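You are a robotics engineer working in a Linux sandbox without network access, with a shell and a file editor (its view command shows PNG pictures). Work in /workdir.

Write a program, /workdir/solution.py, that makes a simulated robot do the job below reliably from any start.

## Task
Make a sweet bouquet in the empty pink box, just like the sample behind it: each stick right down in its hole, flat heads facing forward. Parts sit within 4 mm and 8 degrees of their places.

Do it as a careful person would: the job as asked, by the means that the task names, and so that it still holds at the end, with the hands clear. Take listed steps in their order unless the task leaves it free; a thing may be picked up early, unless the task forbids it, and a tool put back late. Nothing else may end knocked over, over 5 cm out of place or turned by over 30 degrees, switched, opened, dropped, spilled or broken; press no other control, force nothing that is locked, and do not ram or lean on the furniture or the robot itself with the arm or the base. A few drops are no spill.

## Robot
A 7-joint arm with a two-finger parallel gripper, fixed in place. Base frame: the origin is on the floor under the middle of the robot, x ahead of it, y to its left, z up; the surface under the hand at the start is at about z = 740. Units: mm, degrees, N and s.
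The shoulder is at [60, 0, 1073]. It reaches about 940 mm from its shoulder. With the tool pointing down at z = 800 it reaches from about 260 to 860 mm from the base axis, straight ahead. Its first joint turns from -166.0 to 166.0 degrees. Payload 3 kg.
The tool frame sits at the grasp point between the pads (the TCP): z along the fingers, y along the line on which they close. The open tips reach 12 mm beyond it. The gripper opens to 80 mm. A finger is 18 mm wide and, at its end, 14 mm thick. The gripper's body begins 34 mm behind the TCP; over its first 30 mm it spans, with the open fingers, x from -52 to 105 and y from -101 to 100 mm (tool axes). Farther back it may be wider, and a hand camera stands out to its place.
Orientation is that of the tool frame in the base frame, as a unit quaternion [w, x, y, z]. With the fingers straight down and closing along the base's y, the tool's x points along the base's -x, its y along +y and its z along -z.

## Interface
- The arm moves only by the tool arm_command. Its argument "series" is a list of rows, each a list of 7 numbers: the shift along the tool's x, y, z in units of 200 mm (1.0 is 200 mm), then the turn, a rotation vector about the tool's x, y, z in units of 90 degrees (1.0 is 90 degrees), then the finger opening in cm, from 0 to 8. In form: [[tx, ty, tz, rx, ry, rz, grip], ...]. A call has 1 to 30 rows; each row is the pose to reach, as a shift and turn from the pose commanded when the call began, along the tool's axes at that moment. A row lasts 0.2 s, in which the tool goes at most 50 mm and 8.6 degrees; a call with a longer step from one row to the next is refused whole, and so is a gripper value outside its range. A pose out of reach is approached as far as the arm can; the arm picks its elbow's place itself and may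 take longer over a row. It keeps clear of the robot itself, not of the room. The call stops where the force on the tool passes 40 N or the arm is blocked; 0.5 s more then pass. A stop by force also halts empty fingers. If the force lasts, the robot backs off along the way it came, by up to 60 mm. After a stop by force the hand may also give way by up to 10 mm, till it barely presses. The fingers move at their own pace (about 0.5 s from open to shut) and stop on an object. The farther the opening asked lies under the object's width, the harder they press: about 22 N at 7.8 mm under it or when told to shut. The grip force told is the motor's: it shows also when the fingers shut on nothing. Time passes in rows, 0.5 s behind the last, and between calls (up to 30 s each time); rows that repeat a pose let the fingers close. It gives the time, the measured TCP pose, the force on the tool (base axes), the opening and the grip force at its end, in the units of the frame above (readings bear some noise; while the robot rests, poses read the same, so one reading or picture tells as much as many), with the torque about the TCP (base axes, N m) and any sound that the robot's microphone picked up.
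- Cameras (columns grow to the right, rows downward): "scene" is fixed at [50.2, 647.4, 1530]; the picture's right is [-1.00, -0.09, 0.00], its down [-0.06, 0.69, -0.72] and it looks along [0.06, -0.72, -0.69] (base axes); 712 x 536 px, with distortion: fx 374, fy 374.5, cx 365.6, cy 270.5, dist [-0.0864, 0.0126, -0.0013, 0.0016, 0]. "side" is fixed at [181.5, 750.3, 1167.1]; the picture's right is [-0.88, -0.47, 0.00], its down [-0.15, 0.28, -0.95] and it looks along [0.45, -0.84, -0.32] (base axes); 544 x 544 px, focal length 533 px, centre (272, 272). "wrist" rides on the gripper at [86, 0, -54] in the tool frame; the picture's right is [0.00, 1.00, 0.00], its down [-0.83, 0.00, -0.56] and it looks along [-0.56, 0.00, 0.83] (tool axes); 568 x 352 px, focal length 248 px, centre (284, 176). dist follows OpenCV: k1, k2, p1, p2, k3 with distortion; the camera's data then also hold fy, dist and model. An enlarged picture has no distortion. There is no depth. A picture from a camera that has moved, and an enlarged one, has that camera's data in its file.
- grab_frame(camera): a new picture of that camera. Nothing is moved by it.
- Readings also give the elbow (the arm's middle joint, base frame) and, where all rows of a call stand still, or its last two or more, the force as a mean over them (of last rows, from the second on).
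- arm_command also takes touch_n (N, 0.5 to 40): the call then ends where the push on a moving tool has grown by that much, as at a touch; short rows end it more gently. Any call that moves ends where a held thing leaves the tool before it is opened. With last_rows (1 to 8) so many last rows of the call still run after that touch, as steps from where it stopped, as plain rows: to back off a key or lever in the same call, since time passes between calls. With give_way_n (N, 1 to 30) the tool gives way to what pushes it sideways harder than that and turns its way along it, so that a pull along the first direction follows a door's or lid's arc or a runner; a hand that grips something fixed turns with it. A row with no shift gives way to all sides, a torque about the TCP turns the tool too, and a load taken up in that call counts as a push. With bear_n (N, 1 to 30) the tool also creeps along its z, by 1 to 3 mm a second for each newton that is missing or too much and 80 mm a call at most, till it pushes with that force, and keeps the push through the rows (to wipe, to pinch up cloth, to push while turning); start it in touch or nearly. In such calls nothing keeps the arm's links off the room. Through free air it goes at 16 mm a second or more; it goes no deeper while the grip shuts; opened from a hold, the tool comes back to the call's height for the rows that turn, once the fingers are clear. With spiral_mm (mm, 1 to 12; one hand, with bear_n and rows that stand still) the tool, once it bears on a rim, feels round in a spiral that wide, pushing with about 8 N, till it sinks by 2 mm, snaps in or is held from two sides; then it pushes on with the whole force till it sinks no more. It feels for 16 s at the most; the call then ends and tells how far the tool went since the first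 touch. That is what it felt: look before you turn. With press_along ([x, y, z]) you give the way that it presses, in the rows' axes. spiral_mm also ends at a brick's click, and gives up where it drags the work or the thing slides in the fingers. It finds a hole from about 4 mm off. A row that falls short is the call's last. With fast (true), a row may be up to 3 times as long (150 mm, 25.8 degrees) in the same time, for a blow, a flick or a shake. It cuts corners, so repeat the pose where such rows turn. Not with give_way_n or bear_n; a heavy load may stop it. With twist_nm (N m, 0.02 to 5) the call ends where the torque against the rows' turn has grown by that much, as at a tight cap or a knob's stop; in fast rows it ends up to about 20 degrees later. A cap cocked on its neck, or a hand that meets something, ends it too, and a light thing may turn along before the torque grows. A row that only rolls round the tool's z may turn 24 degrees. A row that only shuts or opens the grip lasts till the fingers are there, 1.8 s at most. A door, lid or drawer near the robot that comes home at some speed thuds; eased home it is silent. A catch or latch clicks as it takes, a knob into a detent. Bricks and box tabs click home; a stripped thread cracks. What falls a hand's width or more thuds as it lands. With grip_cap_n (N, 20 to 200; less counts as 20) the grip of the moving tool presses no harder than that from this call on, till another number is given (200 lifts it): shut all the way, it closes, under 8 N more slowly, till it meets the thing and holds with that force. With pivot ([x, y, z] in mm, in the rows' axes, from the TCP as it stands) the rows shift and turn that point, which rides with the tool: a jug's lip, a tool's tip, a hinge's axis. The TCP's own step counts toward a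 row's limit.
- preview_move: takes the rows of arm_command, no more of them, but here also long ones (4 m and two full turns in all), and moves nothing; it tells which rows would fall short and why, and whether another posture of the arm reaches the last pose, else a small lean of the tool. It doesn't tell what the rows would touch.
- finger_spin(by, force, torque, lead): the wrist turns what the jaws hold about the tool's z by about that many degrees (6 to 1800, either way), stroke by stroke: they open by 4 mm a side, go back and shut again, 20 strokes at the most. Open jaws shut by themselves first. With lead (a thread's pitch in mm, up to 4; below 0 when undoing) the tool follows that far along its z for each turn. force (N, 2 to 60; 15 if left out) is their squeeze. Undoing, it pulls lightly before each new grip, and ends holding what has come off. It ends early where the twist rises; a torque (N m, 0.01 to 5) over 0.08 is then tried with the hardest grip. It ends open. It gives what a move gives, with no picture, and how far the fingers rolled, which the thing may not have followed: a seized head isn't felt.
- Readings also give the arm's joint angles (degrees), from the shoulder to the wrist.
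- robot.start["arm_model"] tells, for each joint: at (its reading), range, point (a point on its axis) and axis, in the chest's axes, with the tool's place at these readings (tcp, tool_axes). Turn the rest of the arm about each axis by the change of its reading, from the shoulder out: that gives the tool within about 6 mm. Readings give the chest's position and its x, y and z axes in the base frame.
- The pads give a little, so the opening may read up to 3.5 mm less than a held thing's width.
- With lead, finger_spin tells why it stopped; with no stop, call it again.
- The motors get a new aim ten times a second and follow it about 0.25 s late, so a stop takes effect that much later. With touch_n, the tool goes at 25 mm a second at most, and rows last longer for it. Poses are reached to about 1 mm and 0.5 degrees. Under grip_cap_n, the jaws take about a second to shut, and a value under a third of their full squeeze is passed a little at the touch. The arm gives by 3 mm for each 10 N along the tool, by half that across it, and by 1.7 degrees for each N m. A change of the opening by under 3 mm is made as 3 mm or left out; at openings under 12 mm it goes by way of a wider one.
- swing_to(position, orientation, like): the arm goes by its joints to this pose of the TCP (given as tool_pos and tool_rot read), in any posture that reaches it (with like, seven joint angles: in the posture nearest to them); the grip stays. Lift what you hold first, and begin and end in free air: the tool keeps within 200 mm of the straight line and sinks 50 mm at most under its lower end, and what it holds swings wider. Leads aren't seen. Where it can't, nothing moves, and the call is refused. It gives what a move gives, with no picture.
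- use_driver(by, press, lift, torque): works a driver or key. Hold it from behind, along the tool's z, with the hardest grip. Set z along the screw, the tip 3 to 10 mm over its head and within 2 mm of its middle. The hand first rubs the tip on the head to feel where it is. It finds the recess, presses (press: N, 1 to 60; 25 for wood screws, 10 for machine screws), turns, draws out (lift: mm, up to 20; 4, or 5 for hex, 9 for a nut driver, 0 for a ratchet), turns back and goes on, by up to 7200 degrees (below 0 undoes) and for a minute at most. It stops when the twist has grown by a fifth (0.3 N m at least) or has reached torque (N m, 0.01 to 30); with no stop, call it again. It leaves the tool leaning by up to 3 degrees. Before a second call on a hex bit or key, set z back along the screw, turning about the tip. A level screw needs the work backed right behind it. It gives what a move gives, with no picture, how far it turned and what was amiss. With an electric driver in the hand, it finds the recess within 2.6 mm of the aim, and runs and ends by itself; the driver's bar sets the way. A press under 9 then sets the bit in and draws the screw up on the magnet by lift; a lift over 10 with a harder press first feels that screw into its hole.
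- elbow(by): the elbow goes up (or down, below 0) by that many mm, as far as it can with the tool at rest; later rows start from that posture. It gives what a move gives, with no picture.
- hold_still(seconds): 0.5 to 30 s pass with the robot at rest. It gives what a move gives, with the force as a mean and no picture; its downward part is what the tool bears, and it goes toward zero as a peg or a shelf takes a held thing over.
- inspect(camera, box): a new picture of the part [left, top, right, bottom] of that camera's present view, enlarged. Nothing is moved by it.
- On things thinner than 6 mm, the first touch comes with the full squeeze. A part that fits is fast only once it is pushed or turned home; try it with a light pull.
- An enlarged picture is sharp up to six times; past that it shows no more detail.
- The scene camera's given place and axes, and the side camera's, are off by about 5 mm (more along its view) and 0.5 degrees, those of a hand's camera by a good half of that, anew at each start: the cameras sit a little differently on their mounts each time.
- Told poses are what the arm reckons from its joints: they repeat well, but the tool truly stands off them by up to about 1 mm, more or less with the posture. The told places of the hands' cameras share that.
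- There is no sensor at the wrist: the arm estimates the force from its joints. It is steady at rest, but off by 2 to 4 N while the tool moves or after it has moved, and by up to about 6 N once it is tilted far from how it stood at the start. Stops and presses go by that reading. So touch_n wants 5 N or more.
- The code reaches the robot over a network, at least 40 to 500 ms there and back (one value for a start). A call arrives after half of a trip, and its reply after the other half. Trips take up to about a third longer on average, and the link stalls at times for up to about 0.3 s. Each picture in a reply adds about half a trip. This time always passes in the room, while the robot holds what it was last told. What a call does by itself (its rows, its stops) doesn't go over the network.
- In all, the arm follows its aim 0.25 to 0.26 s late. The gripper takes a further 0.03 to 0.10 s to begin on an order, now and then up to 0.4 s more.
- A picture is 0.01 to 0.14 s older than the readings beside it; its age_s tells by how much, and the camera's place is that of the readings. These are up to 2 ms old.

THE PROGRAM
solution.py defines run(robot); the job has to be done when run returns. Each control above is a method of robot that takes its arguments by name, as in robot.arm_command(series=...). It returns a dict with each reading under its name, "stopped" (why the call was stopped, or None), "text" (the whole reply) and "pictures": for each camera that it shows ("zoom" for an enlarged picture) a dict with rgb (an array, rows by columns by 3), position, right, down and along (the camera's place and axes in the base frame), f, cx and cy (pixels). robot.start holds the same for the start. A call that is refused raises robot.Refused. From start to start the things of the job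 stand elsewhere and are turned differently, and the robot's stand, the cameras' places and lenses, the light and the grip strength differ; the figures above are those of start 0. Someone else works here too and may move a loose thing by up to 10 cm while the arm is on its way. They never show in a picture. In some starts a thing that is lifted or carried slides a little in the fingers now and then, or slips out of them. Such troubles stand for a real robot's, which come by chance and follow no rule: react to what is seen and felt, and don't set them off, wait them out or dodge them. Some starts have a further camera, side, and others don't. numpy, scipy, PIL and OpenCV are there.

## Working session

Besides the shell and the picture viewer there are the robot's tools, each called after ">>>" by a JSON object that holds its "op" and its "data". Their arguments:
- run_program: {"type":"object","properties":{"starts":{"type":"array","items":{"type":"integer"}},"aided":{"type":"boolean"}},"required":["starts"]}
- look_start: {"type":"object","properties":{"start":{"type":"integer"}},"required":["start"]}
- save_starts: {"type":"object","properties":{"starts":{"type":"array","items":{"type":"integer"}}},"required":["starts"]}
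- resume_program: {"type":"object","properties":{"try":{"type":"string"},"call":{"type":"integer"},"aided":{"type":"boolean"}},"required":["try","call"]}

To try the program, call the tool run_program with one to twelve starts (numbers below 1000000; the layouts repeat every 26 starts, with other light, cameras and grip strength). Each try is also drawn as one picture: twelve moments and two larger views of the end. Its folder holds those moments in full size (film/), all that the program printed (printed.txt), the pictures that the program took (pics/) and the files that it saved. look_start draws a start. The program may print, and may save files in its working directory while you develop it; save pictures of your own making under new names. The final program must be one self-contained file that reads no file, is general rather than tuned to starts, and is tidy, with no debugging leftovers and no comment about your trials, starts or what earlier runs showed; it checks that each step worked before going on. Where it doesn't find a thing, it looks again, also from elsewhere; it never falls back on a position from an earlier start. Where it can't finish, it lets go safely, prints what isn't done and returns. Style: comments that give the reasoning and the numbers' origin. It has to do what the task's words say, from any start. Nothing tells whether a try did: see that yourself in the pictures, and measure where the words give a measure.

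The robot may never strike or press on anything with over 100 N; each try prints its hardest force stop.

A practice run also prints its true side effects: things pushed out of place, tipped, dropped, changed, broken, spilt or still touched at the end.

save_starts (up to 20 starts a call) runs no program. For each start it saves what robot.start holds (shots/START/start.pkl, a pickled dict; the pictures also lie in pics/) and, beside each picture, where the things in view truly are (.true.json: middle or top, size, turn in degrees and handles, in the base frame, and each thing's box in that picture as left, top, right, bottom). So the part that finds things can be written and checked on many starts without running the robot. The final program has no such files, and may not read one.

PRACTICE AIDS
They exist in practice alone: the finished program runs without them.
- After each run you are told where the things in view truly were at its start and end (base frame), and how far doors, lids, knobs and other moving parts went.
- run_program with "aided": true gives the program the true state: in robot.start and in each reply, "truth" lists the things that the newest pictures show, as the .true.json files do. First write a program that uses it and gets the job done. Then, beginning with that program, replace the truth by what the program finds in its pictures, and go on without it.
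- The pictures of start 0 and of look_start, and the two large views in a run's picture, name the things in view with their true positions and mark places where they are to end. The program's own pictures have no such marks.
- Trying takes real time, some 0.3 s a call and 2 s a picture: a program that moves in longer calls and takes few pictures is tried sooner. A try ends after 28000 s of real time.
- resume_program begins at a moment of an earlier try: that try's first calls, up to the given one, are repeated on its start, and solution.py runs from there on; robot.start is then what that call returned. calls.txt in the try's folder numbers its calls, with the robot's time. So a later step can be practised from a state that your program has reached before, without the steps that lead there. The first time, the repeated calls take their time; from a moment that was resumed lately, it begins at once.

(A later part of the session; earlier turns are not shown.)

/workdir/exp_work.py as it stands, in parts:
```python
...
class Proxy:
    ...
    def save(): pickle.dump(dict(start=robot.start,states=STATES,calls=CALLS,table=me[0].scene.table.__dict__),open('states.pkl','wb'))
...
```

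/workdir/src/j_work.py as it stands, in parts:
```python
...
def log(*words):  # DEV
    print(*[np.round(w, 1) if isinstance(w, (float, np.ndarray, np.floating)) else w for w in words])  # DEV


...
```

```bash
cd /workdir; ls runs/067_start225 runs/067_start225/pics; cat runs/067_start225/calls.txt | cut -c1-250; grep -n "table was not found" src/*.py; sed -n 225,382p src/h_scene.py
```

```text
runs/067_start225:
calls.txt
film
film.png
pics
printed.txt
solution.py

runs/067_start225/pics:
000_scene.json
000_scene.png
000_side.json
000_side.png
000_wrist.json
000_wrist.png
003_wrist.json
003_wrist.png
006_wrist.json
006_wrist.png
008_wrist.json
008_wrist.png
1 2.2 s arm_command
2 3.3 s arm_command
3 3.4 s grab_frame
4 6.0 s arm_command
5 6.0 s grab_frame
6 8.6 s arm_command
7 8.7 s grab_frame
src/h_scene.py:296:            raise Unfinished("the table was not found")
    """Something is not as the scene has it, near a place or else at the work in hand."""

    def __init__(self, message, place=None):
        super().__init__(message)
        self.place = place


class Surveyor:
    """Takes the camera about and keeps the scene up to date."""

    def __init__(self, robot):
        self.robot, self.arm, self.camera = robot, Arm(robot), Camera(robot.start["pictures"]["wrist"])
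        self.scene, self.surveyed = Scene(self.arm.model), False

    def picture(self, target=None, width=None):
        """The wrist camera's whole view, or so many mm of it round a target."""
        camera, arm = self.camera, self.arm
        if width is None:
            picture = self.robot.grab_frame(camera="wrist")["pictures"]["wrist"]
        else:
            local = carry(inverse(arm.measured() @ MOUNT), target)
            half = camera.size / 2 * np.clip(width * camera.f / local[2] / camera.size[0], 1 / 6, 1)
            middle = np.clip(camera.centre + camera.f * local[:2] / local[2], half, camera.size - half)
            box = np.rint(np.r_[middle - half, middle + half]).astype(int).tolist()
            picture = self.robot.inspect(camera="wrist", box=box)["pictures"]["zoom"]
        return View(picture, camera, arm.width(), arm.load)

    def travel(self, goal, obstacles):
        """Goes to a pose by a clear way; False if there is none."""
        for wary, step in ((False, 40), (True, 15)):
            way = find_way(self.arm, obstacles, self.arm.aim, goal, self.arm.span(), self.arm.load, wary)
            if way is not None:
                break
        for station in way or []:
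            if not self.arm.move(station, step):
                if self.arm.reading["stopped"]:
                    raise Surprise(f"the arm was stopped on its way ({self.arm.reading['stopped']})", self.arm.aim[:3, 3])
                return False
        if way:
            self.arm.settle()
        return way is not None

    def look(self, target, distance, direction=EZ, width=None):
        """A list with one view of the target, or with none if the camera cannot get there."""
        obstacles = self.scene.obstacles()
        for tool in view_poses(self.arm, obstacles, target, distance, unit(direction))[:12:3]:
            if self.travel(tool, obstacles):
                return [self.picture(target, width)]
        return []

    def look_round(self, target, distance, width, count, first=0, slant=30):
        """Views of a target from evenly spread sides."""
        bearings = heading(-target) + first + (np.arange(count) - (count - 1) / 2) * 360 / max(count, 3)
        return [view for bearing in bearings
                for view in self.look(target, distance, turn(bearing * EZ) @ turn(slant * EY) @ EZ, width)]

    def close_views(self, sweet, first=0):
        return self.look_round(carry(sweet.pose, sweet.kind.tip / 3), 250, 300, 2, first, 25)

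    def first_look(self):
        """Nothing is known of the room yet but that the way back toward the base is free. From
        there, three views of 98 degrees each, 50 apart, show the table and its walls."""
        views = [View(self.robot.start["pictures"]["wrist"], self.camera, self.arm.width())]
        outward = self.arm.aim[:3, 3] * (1, 1, 0)
        place = 330 * unit(outward) + (TABLE_Z + 380) * EZ
        self.arm.move(pose(self.arm.aim[:3, :3], place))
        for aside in (-50, 0, 50):
            self.arm.move(pose(turn((heading(outward) + aside) * EZ) @ DOWN, place))
            views.append(self.picture())
        self.scene.table = Table(views, TABLE_Z)
        if not self.scene.table.found:
            raise Unfinished("the table was not found")
        return views

    def tour(self, attempt):
        """Views from above of the table round the box, every 190 mm; each attempt has its
        own places and goes farther. From 430 mm the hand passes over all that is not yet known."""
        table, box = self.scene.table, self.scene.box
        middle = 650 * unit(self.arm.aim[:3, 3] * (1, 1, 0)) if box.pose is None else box.pose[:3, 3] * (1, 1, 0)
        steps = 190 * (np.arange(-4, 5) + 0.5 * (attempt % 2))
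        around = lattice(steps + 63 * (attempt // 2), steps, [0]) @ table.axes.T
        targets = middle + around[np.linalg.norm(around, axis=1) < 450 + 100 * attempt] + table.z * EZ
        radius = np.linalg.norm(targets[:, :2], axis=1)
        wanted = (radius > 420) & (radius < 950) & (table.inside(targets) > 60) & (table.pillar_distance(targets) > -80)
        targets, views = list(targets[wanted]), []
        while targets:
            target = targets.pop(int(np.argmin(np.linalg.norm(targets - self.arm.aim[:3, 3], axis=1))))
            views += self.look(target, 430)
        return views

    def calibrate(self, views):
        """The box's holes, seen from all sides, tell how the camera really sits. Gives all the
        views so far; but if the box has been moved meanwhile, those are void and it begins anew."""
        scene, box, camera = self.scene, self.scene.box, self.camera
        close = self.look_round(box.pose[:3, 3], 290, 340, 4)
        scene.refit_holder(box, views + close, (8, 4, 4, 2, 1.5, 1.5), calibrate=True)
        camera.calibrated = True
        if not close or not scene.refit_holder(box, close, known=True):
            camera.calibrated, camera.error, box.pose = False, np.eye(4), None
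            return self.first_look()
        scene.table = Table(views + close, box.pose[2, 3] - box.size[2])
        return views + close

    def read_sample(self, views):
        scene, sample = self.scene, self.scene.sample
        search_sample(sample, views, scene.table.z + PLINTH_HEIGHT + sample.size[2], scene.box)
        if sample.pose is None:
            return []
        middle, close = carry(sample.pose, 50 * EZ), []
        for aside in (-25, 25):
            close += self.look(middle, 330, sample.pose[:3, :3] @ turn(aside * EY) @ (0, -0.6, 1), 420)
        scene.pattern.clear()
        scene.refit_holder(sample, views + close, (8, 4, 2))
        scene.read_holes(sample, views + close, scene.pattern)
        return close

    def survey(self, near=None):
        """Finds all that the job needs, looking again from elsewhere for what is lacking.
        Where a place is given, it looks there first."""
        scene, first = self.scene, not self.surveyed
        views = self.first_look() if first else []
        for attempt in range(0 if first or near is None else -1, 4):
            if first and scene.box.pose is None:
                scene.find_box(views)
            views += self.tour(attempt) if attempt >= 0 else self.look_round(near * (1, 1, 0) + scene.table.z * EZ, 430, None, 3, slant=18)
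            if not views:
                continue
            if first:
                scene.table = Table(views, scene.table.z)
            for holder in (scene.box, *scene.stands):
                if holder.pose is not None and scene.refit_holder(holder, views, (6, 3, 1.5), known=not first) is False:
                    holder.pose = None
            scene.stands = [block for block in scene.stands if block.pose is not None]
            scene.sweets = [sweet for sweet in scene.sweets if not sweet.holder or sweet.holder.pose is not None]
            if scene.box.pose is None:
                scene.find_box(views)
            if scene.box.pose is not None and not self.camera.calibrated:
                views = self.calibrate(views)
            if scene.box.pose is None:
                continue
            scene.find_stands(views)
            if first and (attempt or scene.free_holes(scene.sample)):
                views += self.read_sample(views)
            if first:
                scene.table.set_pillars(scene.holders(), scene.sweets)
            scene.find_sweets(views)
            for sweet in [sweet for sweet in scene.sweets if not sweet.holder and not sweet.seen_close]:
                views += self.close_views(sweet, 90 * attempt)
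                scene.review(sweet, views)
            if scene.lacking(self.arm.load):
                scene.find_sweets(views)
            if first:
                scene.table.set_pillars(scene.holders(), scene.sweets)
            if not scene.lacking(self.arm.load) and not (first and scene.free_holes(scene.sample)):
                break
        if scene.box.pose is None or not scene.pattern:
            raise Unfinished("the empty box or the sample was not found")
        self.surveyed = True
```

```bash
cd /workdir && cat src/d_view.py; sed -n 1,100p src/e_find.py
```

```text
# ---------------------------------------------------------------- pictures

# Colours are told by two log ratios, a = log(red / green) and b = log(green / blue), taken
# relative to the table's wood, which removes the light's strength and the camera's cast.
# Each entry is the range of a and of b that the stuff shows between gloss and shadow.
SHADES = {
    "wood": (-0.09, 0.09, -0.13, 0.24),
    "red": (0.45, 1.60, -0.44, -0.08),
    "pink": (-0.03, 0.80, -0.72, -0.36),
    "purple": (0.00, 0.50, -1.50, -0.76),
    "blue": (-1.30, -0.27, -1.40, -0.60),
    "green": (-1.40, -0.45, -0.20, 0.80),
    "orange": (0.19, 0.75, -0.06, 1.90),
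    "yellow": (-0.35, 0.02, 0.32, 2.20),
    "gold": (-0.35, 0.33, 0.36, 2.20),
    "white": (-0.28, -0.07, -0.45, -0.22),
    "dark": (-0.10, 0.22, -0.36, 0.10),
}
GREY = np.array([-0.19, -0.33])
COLOURS = [colour for colour in SHADES if any(colour in kind.colours for kind in KINDS)]
ALIKE = ({"yellow", "gold"}, {"gold", "orange"}, {"red", "orange"}, {"purple", "pink"})    # in gloss or at rims
# the wrist camera in the tool frame, as told: right, down, along; place
MOUNT = pose(unit([[0, 1, 0], [-0.829, 0, -0.559], [-0.559, 0, 0.829]]).T, [86, 0, -54])


def alike(colour, other):
    return colour == other or {colour, other} in ALIKE


def disc(radius):
    size = 2 * max(1, int(round(radius))) + 1
    return cv2.getStructuringElement(cv2.MORPH_ELLIPSE, (size, size))


def widened(mask, radius):
    return np.uint8(cv2.distanceTransform(np.uint8(mask == 0), cv2.DIST_L2, 5) <= radius)


def fill_hull(mask, pixels):
    hull = cv2.convexHull(np.clip(pixels, -3000, 3000).round().astype(np.int32))
    cv2.fillConvexPoly(mask, hull, 1)


class Camera:
    """What the pictures have told about the wrist camera itself."""

    def __init__(self, picture):
        self.f, self.centre = picture["f"], np.array([picture["cx"], picture["cy"]])
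        self.size = np.array(picture["rgb"].shape[1::-1])
        self.error = np.eye(4)      # its true pose in the frame of its told pose
        self.calibrated = False
        self.wood = None            # a, b and log brightness of the table


class View:
    def __init__(self, picture, camera, opening, load=None):
        self.camera, self.rgb, self.f = camera, picture["rgb"], picture["f"]
        axes = np.array([picture["right"], picture["down"], picture["along"]]).T
        self.told = pose(Rotation.from_matrix(axes).as_matrix(), picture["position"])
        self.tool = self.told @ inverse(MOUNT)
        self.centre = np.array([picture["cx"], picture["cy"]]) - 0.5     # pixels count from 0
        self.size = np.array(self.rgb.shape[1::-1])
        self.hidden = np.zeros(self.rgb.shape[:2], np.uint8)
        for box, side in itertools.product(FINGER, (-1, 1)):
            corners = (box_points([box], 99) + opening / 2 * EY) * (1, side, 1)
            fill_hull(self.hidden, self.project(carry(self.tool, corners)))
        self.fingers = self.hidden.copy()
        if load:
            kind = load.sweet.kind
            for part in (1.2 * kind.head, lattice([-4, 4], [-4, 4], [0, -kind.reach - 3])):
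                fill_hull(self.hidden, self.project(carry(self.tool @ load.grip, part)))
        self.log = np.log(cv2.GaussianBlur(self.rgb.astype(np.float32), (0, 0), 0.8) + 8)
        red, green, blue = np.moveaxis(self.log, -1, 0)
        tone = np.dstack([red - green, green - blue, self.log.max(-1)])
        # wood is the commonest warm colour; only its brightness changes between pictures
        middle, spread = ((0.27, 0.45), (0.15, 0.2)) if camera.wood is None else (camera.wood[:2], 0.08)
        woody = (np.abs(tone[..., :2] - middle) < spread).all(-1)
        if camera.wood is None:
            camera.wood = np.median(tone[woody], 0) if woody.any() else np.array([*middle, 5.0])
        light = np.median(tone[woody, 2]) if woody.mean() > 0.05 else camera.wood[2]
        self.tone = tone - np.array([*camera.wood[:2], light], np.float32)
        self.masks = {}

    @property
    def pose(self):
        return self.told @ self.camera.error

    @property
    def eye(self):
        return self.pose[:3, 3]

    def project(self, points, place=None):
        place = self.pose if place is None else place
        local = (points - place[:3, 3]) @ place[:3, :3]
        return self.centre + self.f * local[..., :2] / np.maximum(local[..., 2:], 1)

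    def scale(self, points):
        """Pixels for each mm at these points."""
        return self.f / np.maximum((points - self.eye) @ self.pose[:3, 2], 1)

    def rays(self, pixels):
        flat = (pixels - self.centre) / self.f
        return unit(np.concatenate([flat, np.ones_like(flat[..., :1])], -1) @ self.pose[:3, :3].T)

    def sample(self, image, pixels, outside=0):
        """Values of an image between its pixels; takes any shape of pixel array."""
        flat = pixels.reshape(-1, 2)
        padded = np.resize(flat, (-(-len(flat) // 1024) or 1, 1024, 2)).astype(np.float32)
        values = cv2.remap(np.asarray(image, np.float32), padded, None, cv2.INTER_LINEAR,
                           borderValue=(outside,) * 4)
        return values.reshape(-1, *image.shape[2:])[:len(flat)].reshape(pixels.shape[:-1] + image.shape[2:])

    def across(self, image, pixels, normals, reach):
        """Profiles of an image across a line, in half pixels, and their places."""
        offsets = np.arange(-np.ceil(2 * reach), np.ceil(2 * reach) + 1) / 2
        return self.sample(image, pixels[:, None] + offsets[:, None] * normals[:, None]), offsets

    def frames(self, point, margin=0.0):
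        """Whether a point lies in the picture, or within `margin` mm of it."""
        ahead = (point - self.eye) @ self.pose[:3, 2] > 30
        return ahead and (np.abs(self.project(point) - self.size / 2) < self.size / 2 + margin * self.scale(point)).all()

    def shows(self, pixels):
        """Whether pixels lie in the picture and are not hidden by the hand."""
        return self.sample(self.hidden, pixels, outside=1) < 0.01

    def mask(self, shade):
        if shade not in self.masks:
            a, b, light = np.moveaxis(self.tone, -1, 0)
            a0, a1, b0, b1 = SHADES[shade]
            found = (a > a0) & (a < a1) & (b > b0) & (b < b1)
            if shade == "gold":         # a star's facet may mirror the lamp and turn pale
                found |= (a < -0.1) & (b > -0.1) & (light > 0.25)
            elif shade == "orange":     # a star's shaded facets lie just above this line
                found &= b < 0.2 + 2.5 * a
            elif shade == "pink":       # pale pink lies near grey; pale red just above it
                found &= b < GREY[1] - 0.2 * (a - GREY[0])
            elif shade == "wood":       # the grain of both woods runs along this line
                found &= (light > -0.8) & (b > 1.45 * a - 0.11)
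            elif shade == "white":
                found &= light > -0.25
            elif shade == "dark":
                found &= (light < -0.1) & (b < 1.45 * a - 0.11)
            self.masks[shade] = found.astype(np.uint8)
        return self.masks[shade]

    def any_of(self, shades):
        return np.max([self.mask(shade) for shade in shades], 0)

    def patch(self, colour, scale):
        """A colour's mask with the gaps closed that gloss and a wrapper's print leave. Of a
        lying bow only the knot is pink; its hollow loops are whatever is dim beside that."""
        key = colour, min(int({"orange": 6, "ribbon": 4}.get(colour, 1.5) * scale) + 1, 40)
        if key not in self.masks:
            if colour == "ribbon":
                dim = widened(self.mask("pink"), 24 * scale) > self.any_of(("wood", "white"))
                found = self.mask("pink") | dim & (self.tone[..., 2] < -0.2)
            else:
                found = self.mask(colour)
            self.masks[key] = 1 - widened(1 - widened(found, key[1]), key[1])
        return self.masks[key]


def plan_view(views, shades, cells):
    """For points on a level: in how many views each shows one of the shades, and is seen at all."""
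    hits, seen = np.zeros(cells.shape[:-1]), np.zeros(cells.shape[:-1])
    for view in views:
        pixels = view.project(cells)
        shown = view.shows(pixels)
        hits += shown * view.sample(view.any_of(shades), pixels)
        seen += shown
    return hits, seen


def level_grid(centre, half, step, z):
    axis = np.arange(-half, half + step / 2, step)
    y, x = np.meshgrid(centre[1] + axis, centre[0] + axis, indexing="ij")
    return np.dstack([x, y, np.full_like(x, z)])


# ---------------------------------------------------------------- finding the table and the blocks

class Table:
    """The table top as far as it has been seen. A wall may stand at any edge but the one
    toward the robot, and whatever else hides the wood for good counts as a pillar of the
    instruction card's height and lean, as that is the only tall thing about."""

    STEP, HALF = 5.0, 1300.0
    PILLAR_HEIGHT = 310.0
    PILLAR_LEAN = np.tan(np.radians(26))    # the card leans back by 30 degrees

    def __init__(self, views, z):
        self.z = z
        self.cells = level_grid((0, 0), self.HALF, self.STEP, z)
        self.hits, self.seen = plan_view(views, ["wood"], self.cells)
        wood = cv2.morphologyEx((self.hits > 0.6 * self.seen).astype(np.uint8), cv2.MORPH_OPEN, disc(4))
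        self.found = wood.sum() * self.STEP ** 2 > 300 ** 2
        if not self.found:
            return
        parts, count = ndimage.label(cv2.dilate(wood, disc(12)))
        wood &= parts == np.argmax(ndimage.sum(wood, parts, range(count + 1)))
        # the true rim of the wood, not that of the pictures, lines up with the table's axes
        rim = (cv2.dilate(wood, disc(1)) > wood) & (cv2.erode(np.uint8(self.seen > 0), disc(6)) > 0)
        rim = self.cells[rim] + np.random.default_rng(0).uniform(-2.5, 2.5, (rim.sum(), 3))

        def sharpness(yaw):
            along = rim @ turn(yaw * EZ)[:, :2] + 2 * self.HALF
            return sum((np.bincount((column / 6).astype(int)) ** 2).sum() for column in along.T)

        self.axes = turn(max(np.arange(0, 90, 0.5), key=sharpness) * EZ)
        along = self.cells[wood > 0] @ self.axes[:, :2]
        self.edges, self.walls = [], []
        for axis, side in itertools.product((0, 1), (-1, 1)):
            # the outermost 100 cells are left out: a strip of 500 by 5 mm
            edge = (side * self.axes[:, axis], np.sort(side * along[:, axis])[-100] + self.STEP)
            self.edges.append(edge)
            if edge[1] > 0:
                self.walls.append(edge)
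        self.set_pillars([], [])

    def inside(self, points):
        """Distance from the nearest edge, below zero off the table."""
        return np.min([offset - points @ normal for normal, offset in self.edges], 0)

    def set_pillars(self, holders, sweets):
        """Patches under 60 mm across are sweets or their shadows, and are known better, as
        the blocks are. Wood that is not joined to the rest is a picture on the card."""
        free = cv2.morphologyEx(np.uint8(self.hits > 0.2 * self.seen + 0.3), cv2.MORPH_OPEN, disc(2))
        for holder in holders:
            free |= holder.distance(self.cells + (holder.pose[2, 3] - self.z) * EZ) < 20
        for sweet in sweets:
            free |= np.linalg.norm((self.cells - sweet.pose[:3, 3])[..., :2], axis=-1) < sweet.kind.half.max()
        parts, count = ndimage.label(free)
        covered = (parts != np.argmax(ndimage.sum(free, parts, range(count + 1)))) & (self.inside(self.cells) > -25)
        self.pillars = cv2.morphologyEx(covered.astype(np.uint8), cv2.MORPH_OPEN, disc(6))
        self.to_pillar = self.STEP * (ndimage.distance_transform_edt(1 - self.pillars)
                                      - ndimage.distance_transform_edt(self.pillars))

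    def pillar_distance(self, points):
        index = (points[..., 1::-1].reshape(-1, 2).T + self.HALF) / self.STEP
        return ndimage.map_coordinates(self.to_pillar, index, order=1, mode="nearest").reshape(points.shape[:-1])

    def distance(self, points):
        """Distance from the pillars and from the walls, which stand 20 mm off the edges."""
        height = points[..., 2] - self.z
        to_robot = min(self.edges, key=lambda edge: edge[1])[0]
        level = self.pillar_distance(points + (self.PILLAR_LEAN * height)[..., None] * to_robot)
        nearest = box_distance(np.stack([level / np.hypot(1, self.PILLAR_LEAN), height - self.PILLAR_HEIGHT], -1))
        for normal, offset in self.walls:
            nearest = np.minimum(nearest, offset + 10 - points @ normal)
        return nearest


def search_holder(holder, views, top):
    """Likely poses of a block, the best first: its top shows its shade, the band round it
    does not. Sweets may hide either, so they count for neither."""
    step, band = 3.0, 5
    cells = level_grid(np.mean([view.tool[:2, 3] for view in views], 0), 810, step, top)
    hits, seen = plan_view(views, [holder.shade], cells)
    seen = seen - plan_view(views, COLOURS, cells)[0]
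    evidence = ((2 * hits - seen) / np.maximum(seen, 1)).astype(np.float32)
    inner = tuple(int(n) // 2 * 2 + 1 for n in holder.size[:2] / step)
    outer = tuple(n + 2 * band for n in inner)
    middle = (len(cells) - 1) / 2
    best, best_yaw = np.full(evidence.shape, -9.0), np.zeros(evidence.shape)
    for yaw in range(0, 180, 3):
        warp = cv2.getRotationMatrix2D((middle, middle), yaw, 1)
        upright = cv2.warpAffine(evidence, warp, evidence.shape)
        within, around = (cv2.boxFilter(upright, -1, size, normalize=False) for size in (inner, outer))
        score = within / np.prod(inner) - (around - within) / (np.prod(outer) - np.prod(inner))
        score = cv2.warpAffine(score, warp, evidence.shape, flags=cv2.INTER_LINEAR | cv2.WARP_INVERSE_MAP)
        best_yaw[score > best] = yaw
        best = np.maximum(best, score)
    found = []
    while best.max() > 0.8 and len(found) < 5:      # a clean block scores 2
        at = np.unravel_index(best.argmax(), best.shape)
        found.append(pose(turn(best_yaw[at] * EZ), cells[at]))
        best[np.linalg.norm(cells - cells[at], axis=-1) < 110] = -9
    return found
```

```bash
cd /workdir && python3 - <<'P'
from PIL import Image
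d='runs/067_start225/pics/'
ims=[Image.open(d+n).convert('RGB') for n in ('000_wrist.png','003_wrist.png','006_wrist.png','008_wrist.png')]
w,h=ims[0].size
M=Image.new('RGB',(2*w,2*h))
for i,im in enumerate(ims): M.paste(im,(i%2*w,i//2*h))
M.save('v/m225.png')
P
```

```text
(no output)
```

View /workdir/v/m225.png

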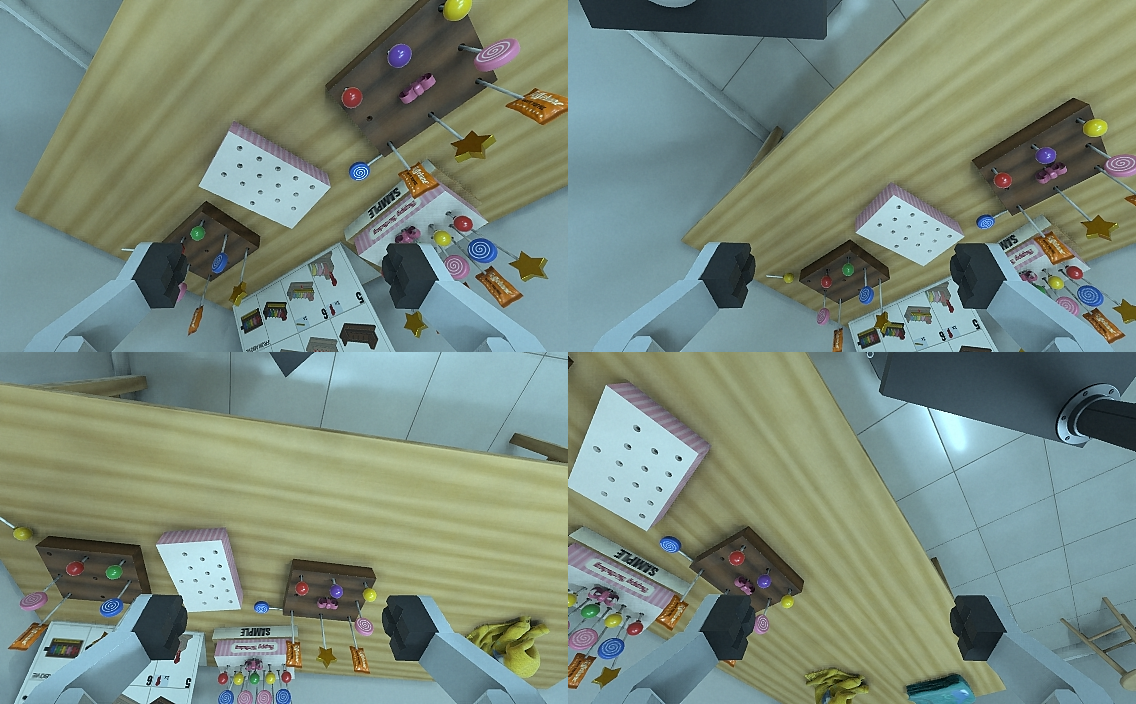

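```bash
cd /workdir && cat > cast.py <<'P'
import glob,re,numpy as np,cv2,sys
from PIL import Image
from scipy import ndimage
seen={}
for f in glob.glob('runs/*/pics/000_wrist.png')+glob.glob('shots/*/pics/000_wrist.png'):
    n=int(re.search(r'(?:start|shots/)(\d+)',f)[1])
    if f.startswith('runs') and 'resum' in open(f.split('/pics')[0]+'/calls.txt').read(300): continue
    seen.setdefault(n,[]).append(f)
R=[]
for n in sorted(seen):
    f=sorted(seen[n])[0]
    rgb=np.array(Image.open(f).convert('RGB'))
    L=np.log(cv2.GaussianBlur(rgb.astype(np.float32),(0,0),0.8)+8); r,g,b=np.moveaxis(L,-1,0)
    t=np.dstack([r-g,g-b,L.max(-1)])
    w=(np.abs(t[...,:2]-(0.27,0.45))<(0.15,0.2)).all(-1)
    old=np.median(t[w],0) if w.any() else np.zeros(3)
    w2=(np.abs(t[...,:2]-(0.25,0.45))<(0.4,0.25)).all(-1)
    m=np.median(t[w2],0)
    for _ in range(3):
        w2=(np.abs(t[...,:2]-m[:2])<(0.15,0.2)).all(-1); m=np.median(t[w2],0)
    fing=np.median(np.r_[t[315:340,75:105].reshape(-1,3),t[315:340,465:495].reshape(-1,3)],0)
    R.append([n,*old,w.mean(),*m,w2.mean(),*fing,(rgb.max(-1)>250).mean()])
R=np.array(R); np.set_printoptions(precision=2,suppress=True,linewidth=200)
np.save('v/cast.npy',R)
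print(len(R)); print('mean',R.mean(0)); print('std',R.std(0)); print('min',R.min(0)); print('max',R.max(0))
for c in (5,6,7):
    o=np.argsort(R[:,c]); print(c); print(R[o[:5]]); print(R[o[-5:]])
P
python3 cast.py
```

```text
110
mean [149.93   0.25   0.42   5.1    0.49   0.25   0.41   5.1    0.52   0.02   0.04   5.06   0.  ]
std [108.83   0.04   0.04   0.11   0.12   0.05   0.04   0.11   0.11   0.05   0.04   0.13   0.01]
min [ 0.    0.13  0.28  4.86  0.01 -0.03  0.25  4.86  0.27 -0.26 -0.11  4.75  0.  ]
max [310.     0.36   0.52   5.44   0.7    0.36   0.52   5.44   0.7    0.13   0.13   5.49   0.08]
5
[[225.     0.22   0.47   4.88   0.01  -0.03   0.28   4.93   0.52  -0.26  -0.08   5.06   0.  ]
 [176.     0.13   0.35   5.     0.19   0.13   0.32   5.03   0.41  -0.11  -0.04   5.27   0.  ]
 [184.     0.14   0.36   5.06   0.4    0.14   0.34   5.08   0.56  -0.09  -0.04   5.22   0.  ]
 [160.     0.16   0.35   5.05   0.36   0.16   0.35   5.04   0.39  -0.07  -0.01   4.97   0.  ]
 [218.     0.18   0.28   4.97   0.26   0.17   0.25   4.99   0.46  -0.06  -0.11   5.34   0.  ]]
[[36.    0.3   0.45  5.17  0.59  0.3   0.45  5.17  0.6   0.07  0.09  4.93  0.  ]
 [18.    0.3   0.47  5.2   0.59  0.3   0.47  5.19  0.6   0.07  0.1   5.05  0.  ]
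 [39.    0.3   0.42  5.21  0.68  0.3   0.42  5.21  0.7   0.09  0.05  5.01  0.  ]
 [33.    0.32  0.46  5.16  0.38  0.32  0.46  5.16  0.4   0.09  0.09  5.14  0.  ]
 [34.    0.36  0.47  5.31  0.29  0.36  0.47  5.29  0.31  0.13  0.09  5.03  0.04]]
6
[[218.     0.18   0.28   4.97   0.26   0.17   0.25   4.99   0.46  -0.06  -0.11   5.34   0.  ]
 [225.     0.22   0.47   4.88   0.01  -0.03   0.28   4.93   0.52  -0.26  -0.08   5.06   0.  ]
 [176.     0.13   0.35   5.     0.19   0.13   0.32   5.03   0.41  -0.11  -0.04   5.27   0.  ]
 [224.     0.19   0.33   4.99   0.6    0.19   0.33   4.98   0.65  -0.05  -0.06   5.04   0.  ]
 [184.     0.14   0.36   5.06   0.4    0.14   0.34   5.08   0.56  -0.09  -0.04   5.22   0.  ]]
[[ 18.     0.3    0.47   5.2    0.59   0.3    0.47   5.19   0.6    0.07   0.1    5.05   0.  ]
 [310.     0.27   0.47   5.14   0.37   0.27   0.47   5.14   0.36   0.04   0.12   5.05   0.  ]
 [149.     0.29   0.49   5.22   0.67   0.29   0.49   5.22   0.66   0.07   0.1    5.17   0.  ]
 [ 26.     0.29   0.49   5.15   0.69   0.29   0.49   5.15   0.68   0.06   0.12   4.97   0.  ]
 [306.     0.26   0.52   5.07   0.53   0.26   0.52   5.08   0.52   0.03   0.13   4.97   0.  ]]
7
[[193.     0.26   0.44   4.86   0.47   0.26   0.44   4.86   0.47   0.03   0.07   4.88   0.  ]
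 [302.     0.29   0.41   4.89   0.46   0.29   0.41   4.88   0.49   0.04   0.06   4.9    0.  ]
 [209.     0.22   0.37   4.9    0.54   0.22   0.36   4.88   0.59  -0.03  -0.02   4.89   0.  ]
 [178.     0.29   0.4    4.91   0.52   0.29   0.39   4.9    0.54   0.05   0.02   4.84   0.  ]
 [225.     0.22   0.47   4.88   0.01  -0.03   0.28   4.93   0.52  -0.26  -0.08   5.06   0.  ]]
[[ 34.     0.36   0.47   5.31   0.29   0.36   0.47   5.29   0.31   0.13   0.09   5.03   0.04]
 [ 21.     0.26   0.45   5.29   0.45   0.26   0.45   5.29   0.45   0.04   0.07   5.22   0.  ]
 [ 38.     0.23   0.41   5.32   0.65   0.23   0.41   5.32   0.65  -0.     0.03   5.24   0.  ]
 [292.     0.28   0.41   5.33   0.48   0.28   0.41   5.33   0.5    0.05   0.04   5.49   0.06]
 [  2.     0.27   0.44   5.44   0.7    0.27   0.44   5.44   0.7    0.05   0.07   5.22   0.08]]
```

```bash
cd /workdir; df -h /workdir | tail -1; du -sh shots/0; grep -n "\.rgb\|\.log\b\|\.tone\|camera.wood" src/*.py | cut -c1-200
```

```text
/dev/vda        252G   14G   68G  17% /
3.7M	shots/0
src/d_view.py:58:        self.camera, self.rgb, self.f = camera, picture["rgb"], picture["f"]
src/d_view.py:63:        self.size = np.array(self.rgb.shape[1::-1])
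src/d_view.py:64:        self.hidden = np.zeros(self.rgb.shape[:2], np.uint8)
src/d_view.py:73:        self.log = np.log(cv2.GaussianBlur(self.rgb.astype(np.float32), (0, 0), 0.8) + 8)
src/d_view.py:74:        red, green, blue = np.moveaxis(self.log, -1, 0)
src/d_view.py:75:        tone = np.dstack([red - green, green - blue, self.log.max(-1)])
src/d_view.py:77:        middle, spread = ((0.27, 0.45), (0.15, 0.2)) if camera.wood is None else (camera.wood[:2], 0.08)
src/d_view.py:79:        if camera.wood is None:
src/d_view.py:80:            camera.wood = np.median(tone[woody], 0) if woody.any() else np.array([*middle, 5.0])
src/d_view.py:81:        light = np.median(tone[woody, 2]) if woody.mean() > 0.05 else camera.wood[2]
src/d_view.py:82:        self.tone = tone - np.array([*camera.wood[:2], light], np.float32)
src/d_view.py:130:            a, b, light = np.moveaxis(self.tone, -1, 0)
src/d_view.py:158:                found = self.mask("pink") | dim & (self.tone[..., 2] < -0.2)
src/e_find.py:111:        light = view.tone[..., 2]
src/e_find.py:125:            scale, light = view.scale(place[:3, 3]), view.tone[..., 2]
src/e_find.py:170:    light, offsets = view.across(view.rgb[..., 2 if holder.shade == "white" else 1], pixels, normals,
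src/f_sweets.py:94:    steps = np.linalg.norm(slope(view.across(view.log, pixels, normals, offsets[-1])[0]), axis=-1)
src/f_sweets.py:115:    blue, offsets = view.across(view.log[..., 2], pixels, normals, (reach + 4) * scale.max())
src/f_sweets.py:186:    grey = -view.tone[..., 0] - view.tone[..., 1]       # 0.5 on a stick, 0.15 at most on wood
src/f_sweets.py:275:            lines = cv2.morphologyEx(view.log[..., 2], cv2.MORPH_TOPHAT, disc(4 * scale + 1))     # woods are dark in blue
```

>>> {"op": "save_starts", "data": {"starts": [5000,5001,5002,5003,5004,5005,5006,5007,5008,5009,5010,5011,5012,5013,5014,5015,5016,5017,5018,5019]}}

```text
shots/5000: start.pkl, pics/000_scene.true.json, pics/000_wrist.true.json, pics/000_side.true.json
shots/5001: start.pkl, pics/000_scene.true.json, pics/000_wrist.true.json, pics/000_side.true.json
shots/5002: start.pkl, pics/000_scene.true.json, pics/000_wrist.true.json, pics/000_side.true.json
shots/5003: start.pkl, pics/000_scene.true.json, pics/000_wrist.true.json, pics/000_side.true.json
shots/5004: start.pkl, pics/000_scene.true.json, pics/000_wrist.true.json, pics/000_side.true.json
shots/5005: start.pkl, pics/000_scene.true.json, pics/000_wrist.true.json, pics/000_side.true.json
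shots/5006: start.pkl, pics/000_scene.true.json, pics/000_wrist.true.json, pics/000_side.true.json
shots/5007: start.pkl, pics/000_scene.true.json, pics/000_wrist.true.json, pics/000_side.true.json
shots/5008: start.pkl, pics/000_scene.true.json, pics/000_wrist.true.json, pics/000_side.true.json
shots/5009: start.pkl, pics/000_scene.true.json, pics/000_wrist.true.json, pics/000_side.true.json
shots/5010: start.pkl, pics/000_scene.true.json, pics/000_wrist.true.json, pics/000_side.true.json
shots/5011: start.pkl, pics/000_scene.true.json, pics/000_wrist.true.json, pics/000_side.true.json
shots/5012: start.pkl, pics/000_scene.true.json, pics/000_wrist.true.json, pics/000_side.true.json
shots/5013: start.pkl, pics/000_scene.true.json, pics/000_wrist.true.json, pics/000_side.true.json
shots/5014: start.pkl, pics/000_scene.true.json, pics/000_wrist.true.json, pics/000_side.true.json
shots/5015: start.pkl, pics/000_scene.true.json, pics/000_wrist.true.json, pics/000_side.true.json
shots/5016: start.pkl, pics/000_scene.true.json, pics/000_wrist.true.json, pics/000_side.true.json
shots/5017: start.pkl, pics/000_scene.true.json, pics/000_wrist.true.json, pics/000_side.true.json
shots/5018: start.pkl, pics/000_scene.true.json, pics/000_wrist.true.json, pics/000_side.true.json
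shots/5019: start.pkl, pics/000_scene.true.json, pics/000_wrist.true.json, pics/000_side.true.json
```

>>> {"op": "save_starts", "data": {"starts": [5020,5021,5022,5023,5024,5025,5026,5027,5028,5029,5030,5031,5032,5033,5034,5035,5036,5037,5038,5039]}}

```text
shots/5020: start.pkl, pics/000_scene.true.json, pics/000_wrist.true.json, pics/000_side.true.json
shots/5021: start.pkl, pics/000_scene.true.json, pics/000_wrist.true.json, pics/000_side.true.json
shots/5022: start.pkl, pics/000_scene.true.json, pics/000_wrist.true.json, pics/000_side.true.json
shots/5023: start.pkl, pics/000_scene.true.json, pics/000_wrist.true.json, pics/000_side.true.json
shots/5024: start.pkl, pics/000_scene.true.json, pics/000_wrist.true.json, pics/000_side.true.json
shots/5025: start.pkl, pics/000_scene.true.json, pics/000_wrist.true.json, pics/000_side.true.json
shots/5026: start.pkl, pics/000_scene.true.json, pics/000_wrist.true.json, pics/000_side.true.json
shots/5027: start.pkl, pics/000_scene.true.json, pics/000_wrist.true.json, pics/000_side.true.json
shots/5028: start.pkl, pics/000_scene.true.json, pics/000_wrist.true.json, pics/000_side.true.json
shots/5029: start.pkl, pics/000_scene.true.json, pics/000_wrist.true.json, pics/000_side.true.json
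shots/5030: start.pkl, pics/000_scene.true.json, pics/000_wrist.true.json, pics/000_side.true.json
shots/5031: start.pkl, pics/000_scene.true.json, pics/000_wrist.true.json, pics/000_side.true.json
shots/5032: start.pkl, pics/000_scene.true.json, pics/000_wrist.true.json, pics/000_side.true.json
shots/5033: start.pkl, pics/000_scene.true.json, pics/000_wrist.true.json, pics/000_side.true.json
shots/5034: start.pkl, pics/000_scene.true.json, pics/000_wrist.true.json, pics/000_side.true.json
shots/5035: start.pkl, pics/000_scene.true.json, pics/000_wrist.true.json, pics/000_side.true.json
shots/5036: start.pkl, pics/000_scene.true.json, pics/000_wrist.true.json, pics/000_side.true.json
shots/5037: start.pkl, pics/000_scene.true.json, pics/000_wrist.true.json, pics/000_side.true.json
shots/5038: start.pkl, pics/000_scene.true.json, pics/000_wrist.true.json, pics/000_side.true.json
shots/5039: start.pkl, pics/000_scene.true.json, pics/000_wrist.true.json, pics/000_side.true.json
```

>>> {"op": "save_starts", "data": {"starts": [5040,5041,5042,5043,5044,5045,5046,5047,5048,5049,5050,5051,5052,5053,5054,5055,5056,5057,5058,5059]}}

```text
shots/5040: start.pkl, pics/000_scene.true.json, pics/000_wrist.true.json, pics/000_side.true.json
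shots/5041: start.pkl, pics/000_scene.true.json, pics/000_wrist.true.json, pics/000_side.true.json
shots/5042: start.pkl, pics/000_scene.true.json, pics/000_wrist.true.json, pics/000_side.true.json
shots/5043: start.pkl, pics/000_scene.true.json, pics/000_wrist.true.json, pics/000_side.true.json
shots/5044: start.pkl, pics/000_scene.true.json, pics/000_wrist.true.json, pics/000_side.true.json
shots/5045: start.pkl, pics/000_scene.true.json, pics/000_wrist.true.json, pics/000_side.true.json
shots/5046: start.pkl, pics/000_scene.true.json, pics/000_wrist.true.json, pics/000_side.true.json
shots/5047: start.pkl, pics/000_scene.true.json, pics/000_wrist.true.json, pics/000_side.true.json
shots/5048: start.pkl, pics/000_scene.true.json, pics/000_wrist.true.json, pics/000_side.true.json
shots/5049: start.pkl, pics/000_scene.true.json, pics/000_wrist.true.json, pics/000_side.true.json
shots/5050: start.pkl, pics/000_scene.true.json, pics/000_wrist.true.json, pics/000_side.true.json
shots/5051: start.pkl, pics/000_scene.true.json, pics/000_wrist.true.json, pics/000_side.true.json
shots/5052: start.pkl, pics/000_scene.true.json, pics/000_wrist.true.json, pics/000_side.true.json
shots/5053: start.pkl, pics/000_scene.true.json, pics/000_wrist.true.json, pics/000_side.true.json
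shots/5054: start.pkl, pics/000_scene.true.json, pics/000_wrist.true.json, pics/000_side.true.json
shots/5055: start.pkl, pics/000_scene.true.json, pics/000_wrist.true.json, pics/000_side.true.json
shots/5056: start.pkl, pics/000_scene.true.json, pics/000_wrist.true.json, pics/000_side.true.json
shots/5057: start.pkl, pics/000_scene.true.json, pics/000_wrist.true.json, pics/000_side.true.json
shots/5058: start.pkl, pics/000_scene.true.json, pics/000_wrist.true.json, pics/000_side.true.json
shots/5059: start.pkl, pics/000_scene.true.json, pics/000_wrist.true.json, pics/000_side.true.json
```

>>> {"op": "save_starts", "data": {"starts": [5060,5061,5062,5063,5064,5065,5066,5067,5068,5069,5070,5071,5072,5073,5074,5075,5076,5077,5078,5079]}}

```text
shots/5060: start.pkl, pics/000_scene.true.json, pics/000_wrist.true.json, pics/000_side.true.json
shots/5061: start.pkl, pics/000_scene.true.json, pics/000_wrist.true.json, pics/000_side.true.json
shots/5062: start.pkl, pics/000_scene.true.json, pics/000_wrist.true.json, pics/000_side.true.json
shots/5063: start.pkl, pics/000_scene.true.json, pics/000_wrist.true.json, pics/000_side.true.json
shots/5064: start.pkl, pics/000_scene.true.json, pics/000_wrist.true.json, pics/000_side.true.json
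shots/5065: start.pkl, pics/000_scene.true.json, pics/000_wrist.true.json, pics/000_side.true.json
shots/5066: start.pkl, pics/000_scene.true.json, pics/000_wrist.true.json, pics/000_side.true.json
shots/5067: start.pkl, pics/000_scene.true.json, pics/000_wrist.true.json, pics/000_side.true.json
shots/5068: start.pkl, pics/000_scene.true.json, pics/000_wrist.true.json, pics/000_side.true.json
shots/5069: start.pkl, pics/000_scene.true.json, pics/000_wrist.true.json, pics/000_side.true.json
shots/5070: start.pkl, pics/000_scene.true.json, pics/000_wrist.true.json, pics/000_side.true.json
shots/5071: start.pkl, pics/000_scene.true.json, pics/000_wrist.true.json, pics/000_side.true.json
shots/5072: start.pkl, pics/000_scene.true.json, pics/000_wrist.true.json, pics/000_side.true.json
shots/5073: start.pkl, pics/000_scene.true.json, pics/000_wrist.true.json, pics/000_side.true.json
shots/5074: start.pkl, pics/000_scene.true.json, pics/000_wrist.true.json, pics/000_side.true.json
shots/5075: start.pkl, pics/000_scene.true.json, pics/000_wrist.true.json, pics/000_side.true.json
shots/5076: start.pkl, pics/000_scene.true.json, pics/000_wrist.true.json, pics/000_side.true.json
shots/5077: start.pkl, pics/000_scene.true.json, pics/000_wrist.true.json, pics/000_side.true.json
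shots/5078: start.pkl, pics/000_scene.true.json, pics/000_wrist.true.json, pics/000_side.true.json
shots/5079: start.pkl, pics/000_scene.true.json, pics/000_wrist.true.json, pics/000_side.true.json
```

>>> {"op": "save_starts", "data": {"starts": [5080,5081,5082,5083,5084,5085,5086,5087,5088,5089,5090,5091,5092,5093,5094,5095,5096,5097,5098,5099]}}

```text
shots/5080: start.pkl, pics/000_scene.true.json, pics/000_wrist.true.json, pics/000_side.true.json
shots/5081: start.pkl, pics/000_scene.true.json, pics/000_wrist.true.json, pics/000_side.true.json
shots/5082: start.pkl, pics/000_scene.true.json, pics/000_wrist.true.json, pics/000_side.true.json
shots/5083: start.pkl, pics/000_scene.true.json, pics/000_wrist.true.json, pics/000_side.true.json
shots/5084: start.pkl, pics/000_scene.true.json, pics/000_wrist.true.json, pics/000_side.true.json
shots/5085: start.pkl, pics/000_scene.true.json, pics/000_wrist.true.json, pics/000_side.true.json
shots/5086: start.pkl, pics/000_scene.true.json, pics/000_wrist.true.json, pics/000_side.true.json
shots/5087: start.pkl, pics/000_scene.true.json, pics/000_wrist.true.json, pics/000_side.true.json
shots/5088: start.pkl, pics/000_scene.true.json, pics/000_wrist.true.json, pics/000_side.true.json
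shots/5089: start.pkl, pics/000_scene.true.json, pics/000_wrist.true.json, pics/000_side.true.json
shots/5090: start.pkl, pics/000_scene.true.json, pics/000_wrist.true.json, pics/000_side.true.json
shots/5091: start.pkl, pics/000_scene.true.json, pics/000_wrist.true.json, pics/000_side.true.json
shots/5092: start.pkl, pics/000_scene.true.json, pics/000_wrist.true.json, pics/000_side.true.json
shots/5093: start.pkl, pics/000_scene.true.json, pics/000_wrist.true.json, pics/000_side.true.json
shots/5094: start.pkl, pics/000_scene.true.json, pics/000_wrist.true.json, pics/000_side.true.json
shots/5095: start.pkl, pics/000_scene.true.json, pics/000_wrist.true.json, pics/000_side.true.json
shots/5096: start.pkl, pics/000_scene.true.json, pics/000_wrist.true.json, pics/000_side.true.json
shots/5097: start.pkl, pics/000_scene.true.json, pics/000_wrist.true.json, pics/000_side.true.json
shots/5098: start.pkl, pics/000_scene.true.json, pics/000_wrist.true.json, pics/000_side.true.json
shots/5099: start.pkl, pics/000_scene.true.json, pics/000_wrist.true.json, pics/000_side.true.json
```

>>> {"op": "save_starts", "data": {"starts": [5100,5101,5102,5103,5104,5105,5106,5107,5108,5109,5110,5111,5112,5113,5114,5115,5116,5117,5118,5119]}}

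```text
shots/5100: start.pkl, pics/000_scene.true.json, pics/000_wrist.true.json, pics/000_side.true.json
shots/5101: start.pkl, pics/000_scene.true.json, pics/000_wrist.true.json, pics/000_side.true.json
shots/5102: start.pkl, pics/000_scene.true.json, pics/000_wrist.true.json, pics/000_side.true.json
shots/5103: start.pkl, pics/000_scene.true.json, pics/000_wrist.true.json, pics/000_side.true.json
shots/5104: start.pkl, pics/000_scene.true.json, pics/000_wrist.true.json, pics/000_side.true.json
shots/5105: start.pkl, pics/000_scene.true.json, pics/000_wrist.true.json, pics/000_side.true.json
shots/5106: start.pkl, pics/000_scene.true.json, pics/000_wrist.true.json, pics/000_side.true.json
shots/5107: start.pkl, pics/000_scene.true.json, pics/000_wrist.true.json, pics/000_side.true.json
shots/5108: start.pkl, pics/000_scene.true.json, pics/000_wrist.true.json, pics/000_side.true.json
shots/5109: start.pkl, pics/000_scene.true.json, pics/000_wrist.true.json, pics/000_side.true.json
shots/5110: start.pkl, pics/000_scene.true.json, pics/000_wrist.true.json, pics/000_side.true.json
shots/5111: start.pkl, pics/000_scene.true.json, pics/000_wrist.true.json, pics/000_side.true.json
shots/5112: start.pkl, pics/000_scene.true.json, pics/000_wrist.true.json, pics/000_side.true.json
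shots/5113: start.pkl, pics/000_scene.true.json, pics/000_wrist.true.json, pics/000_side.true.json
shots/5114: start.pkl, pics/000_scene.true.json, pics/000_wrist.true.json, pics/000_side.true.json
shots/5115: start.pkl, pics/000_scene.true.json, pics/000_wrist.true.json, pics/000_side.true.json
shots/5116: start.pkl, pics/000_scene.true.json, pics/000_wrist.true.json, pics/000_side.true.json
shots/5117: start.pkl, pics/000_scene.true.json, pics/000_wrist.true.json, pics/000_side.true.json
shots/5118: start.pkl, pics/000_scene.true.json, pics/000_wrist.true.json, pics/000_side.true.json
shots/5119: start.pkl, pics/000_scene.true.json, pics/000_wrist.true.json, pics/000_side.true.json
```

>>> {"op": "save_starts", "data": {"starts": [5120,5121,5122,5123,5124,5125,5126,5127,5128,5129,5130,5131,5132,5133,5134,5135,5136,5137,5138,5139]}}

```text
shots/5120: start.pkl, pics/000_scene.true.json, pics/000_wrist.true.json, pics/000_side.true.json
shots/5121: start.pkl, pics/000_scene.true.json, pics/000_wrist.true.json, pics/000_side.true.json
shots/5122: start.pkl, pics/000_scene.true.json, pics/000_wrist.true.json, pics/000_side.true.json
shots/5123: start.pkl, pics/000_scene.true.json, pics/000_wrist.true.json, pics/000_side.true.json
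shots/5124: start.pkl, pics/000_scene.true.json, pics/000_wrist.true.json, pics/000_side.true.json
shots/5125: start.pkl, pics/000_scene.true.json, pics/000_wrist.true.json, pics/000_side.true.json
shots/5126: start.pkl, pics/000_scene.true.json, pics/000_wrist.true.json, pics/000_side.true.json
shots/5127: start.pkl, pics/000_scene.true.json, pics/000_wrist.true.json, pics/000_side.true.json
shots/5128: start.pkl, pics/000_scene.true.json, pics/000_wrist.true.json, pics/000_side.true.json
shots/5129: start.pkl, pics/000_scene.true.json, pics/000_wrist.true.json, pics/000_side.true.json
shots/5130: start.pkl, pics/000_scene.true.json, pics/000_wrist.true.json, pics/000_side.true.json
shots/5131: start.pkl, pics/000_scene.true.json, pics/000_wrist.true.json, pics/000_side.true.json
shots/5132: start.pkl, pics/000_scene.true.json, pics/000_wrist.true.json, pics/000_side.true.json
shots/5133: start.pkl, pics/000_scene.true.json, pics/000_wrist.true.json, pics/000_side.true.json
shots/5134: start.pkl, pics/000_scene.true.json, pics/000_wrist.true.json, pics/000_side.true.json
shots/5135: start.pkl, pics/000_scene.true.json, pics/000_wrist.true.json, pics/000_side.true.json
shots/5136: start.pkl, pics/000_scene.true.json, pics/000_wrist.true.json, pics/000_side.true.json
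shots/5137: start.pkl, pics/000_scene.true.json, pics/000_wrist.true.json, pics/000_side.true.json
shots/5138: start.pkl, pics/000_scene.true.json, pics/000_wrist.true.json, pics/000_side.true.json
shots/5139: start.pkl, pics/000_scene.true.json, pics/000_wrist.true.json, pics/000_side.true.json
```

>>> {"op": "save_starts", "data": {"starts": [5140,5141,5142,5143,5144,5145,5146,5147,5148,5149,5150,5151,5152,5153,5154,5155,5156,5157,5158,5159]}}

```text
shots/5140: start.pkl, pics/000_scene.true.json, pics/000_wrist.true.json, pics/000_side.true.json
shots/5141: start.pkl, pics/000_scene.true.json, pics/000_wrist.true.json, pics/000_side.true.json
shots/5142: start.pkl, pics/000_scene.true.json, pics/000_wrist.true.json, pics/000_side.true.json
shots/5143: start.pkl, pics/000_scene.true.json, pics/000_wrist.true.json, pics/000_side.true.json
shots/5144: start.pkl, pics/000_scene.true.json, pics/000_wrist.true.json, pics/000_side.true.json
shots/5145: start.pkl, pics/000_scene.true.json, pics/000_wrist.true.json, pics/000_side.true.json
shots/5146: start.pkl, pics/000_scene.true.json, pics/000_wrist.true.json, pics/000_side.true.json
shots/5147: start.pkl, pics/000_scene.true.json, pics/000_wrist.true.json, pics/000_side.true.json
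shots/5148: start.pkl, pics/000_scene.true.json, pics/000_wrist.true.json, pics/000_side.true.json
shots/5149: start.pkl, pics/000_scene.true.json, pics/000_wrist.true.json, pics/000_side.true.json
shots/5150: start.pkl, pics/000_scene.true.json, pics/000_wrist.true.json, pics/000_side.true.json
shots/5151: start.pkl, pics/000_scene.true.json, pics/000_wrist.true.json, pics/000_side.true.json
shots/5152: start.pkl, pics/000_scene.true.json, pics/000_wrist.true.json, pics/000_side.true.json
shots/5153: start.pkl, pics/000_scene.true.json, pics/000_wrist.true.json, pics/000_side.true.json
shots/5154: start.pkl, pics/000_scene.true.json, pics/000_wrist.true.json, pics/000_side.true.json
shots/5155: start.pkl, pics/000_scene.true.json, pics/000_wrist.true.json, pics/000_side.true.json
shots/5156: start.pkl, pics/000_scene.true.json, pics/000_wrist.true.json, pics/000_side.true.json
shots/5157: start.pkl, pics/000_scene.true.json, pics/000_wrist.true.json, pics/000_side.true.json
shots/5158: start.pkl, pics/000_scene.true.json, pics/000_wrist.true.json, pics/000_side.true.json
shots/5159: start.pkl, pics/000_scene.true.json, pics/000_wrist.true.json, pics/000_side.true.json
```

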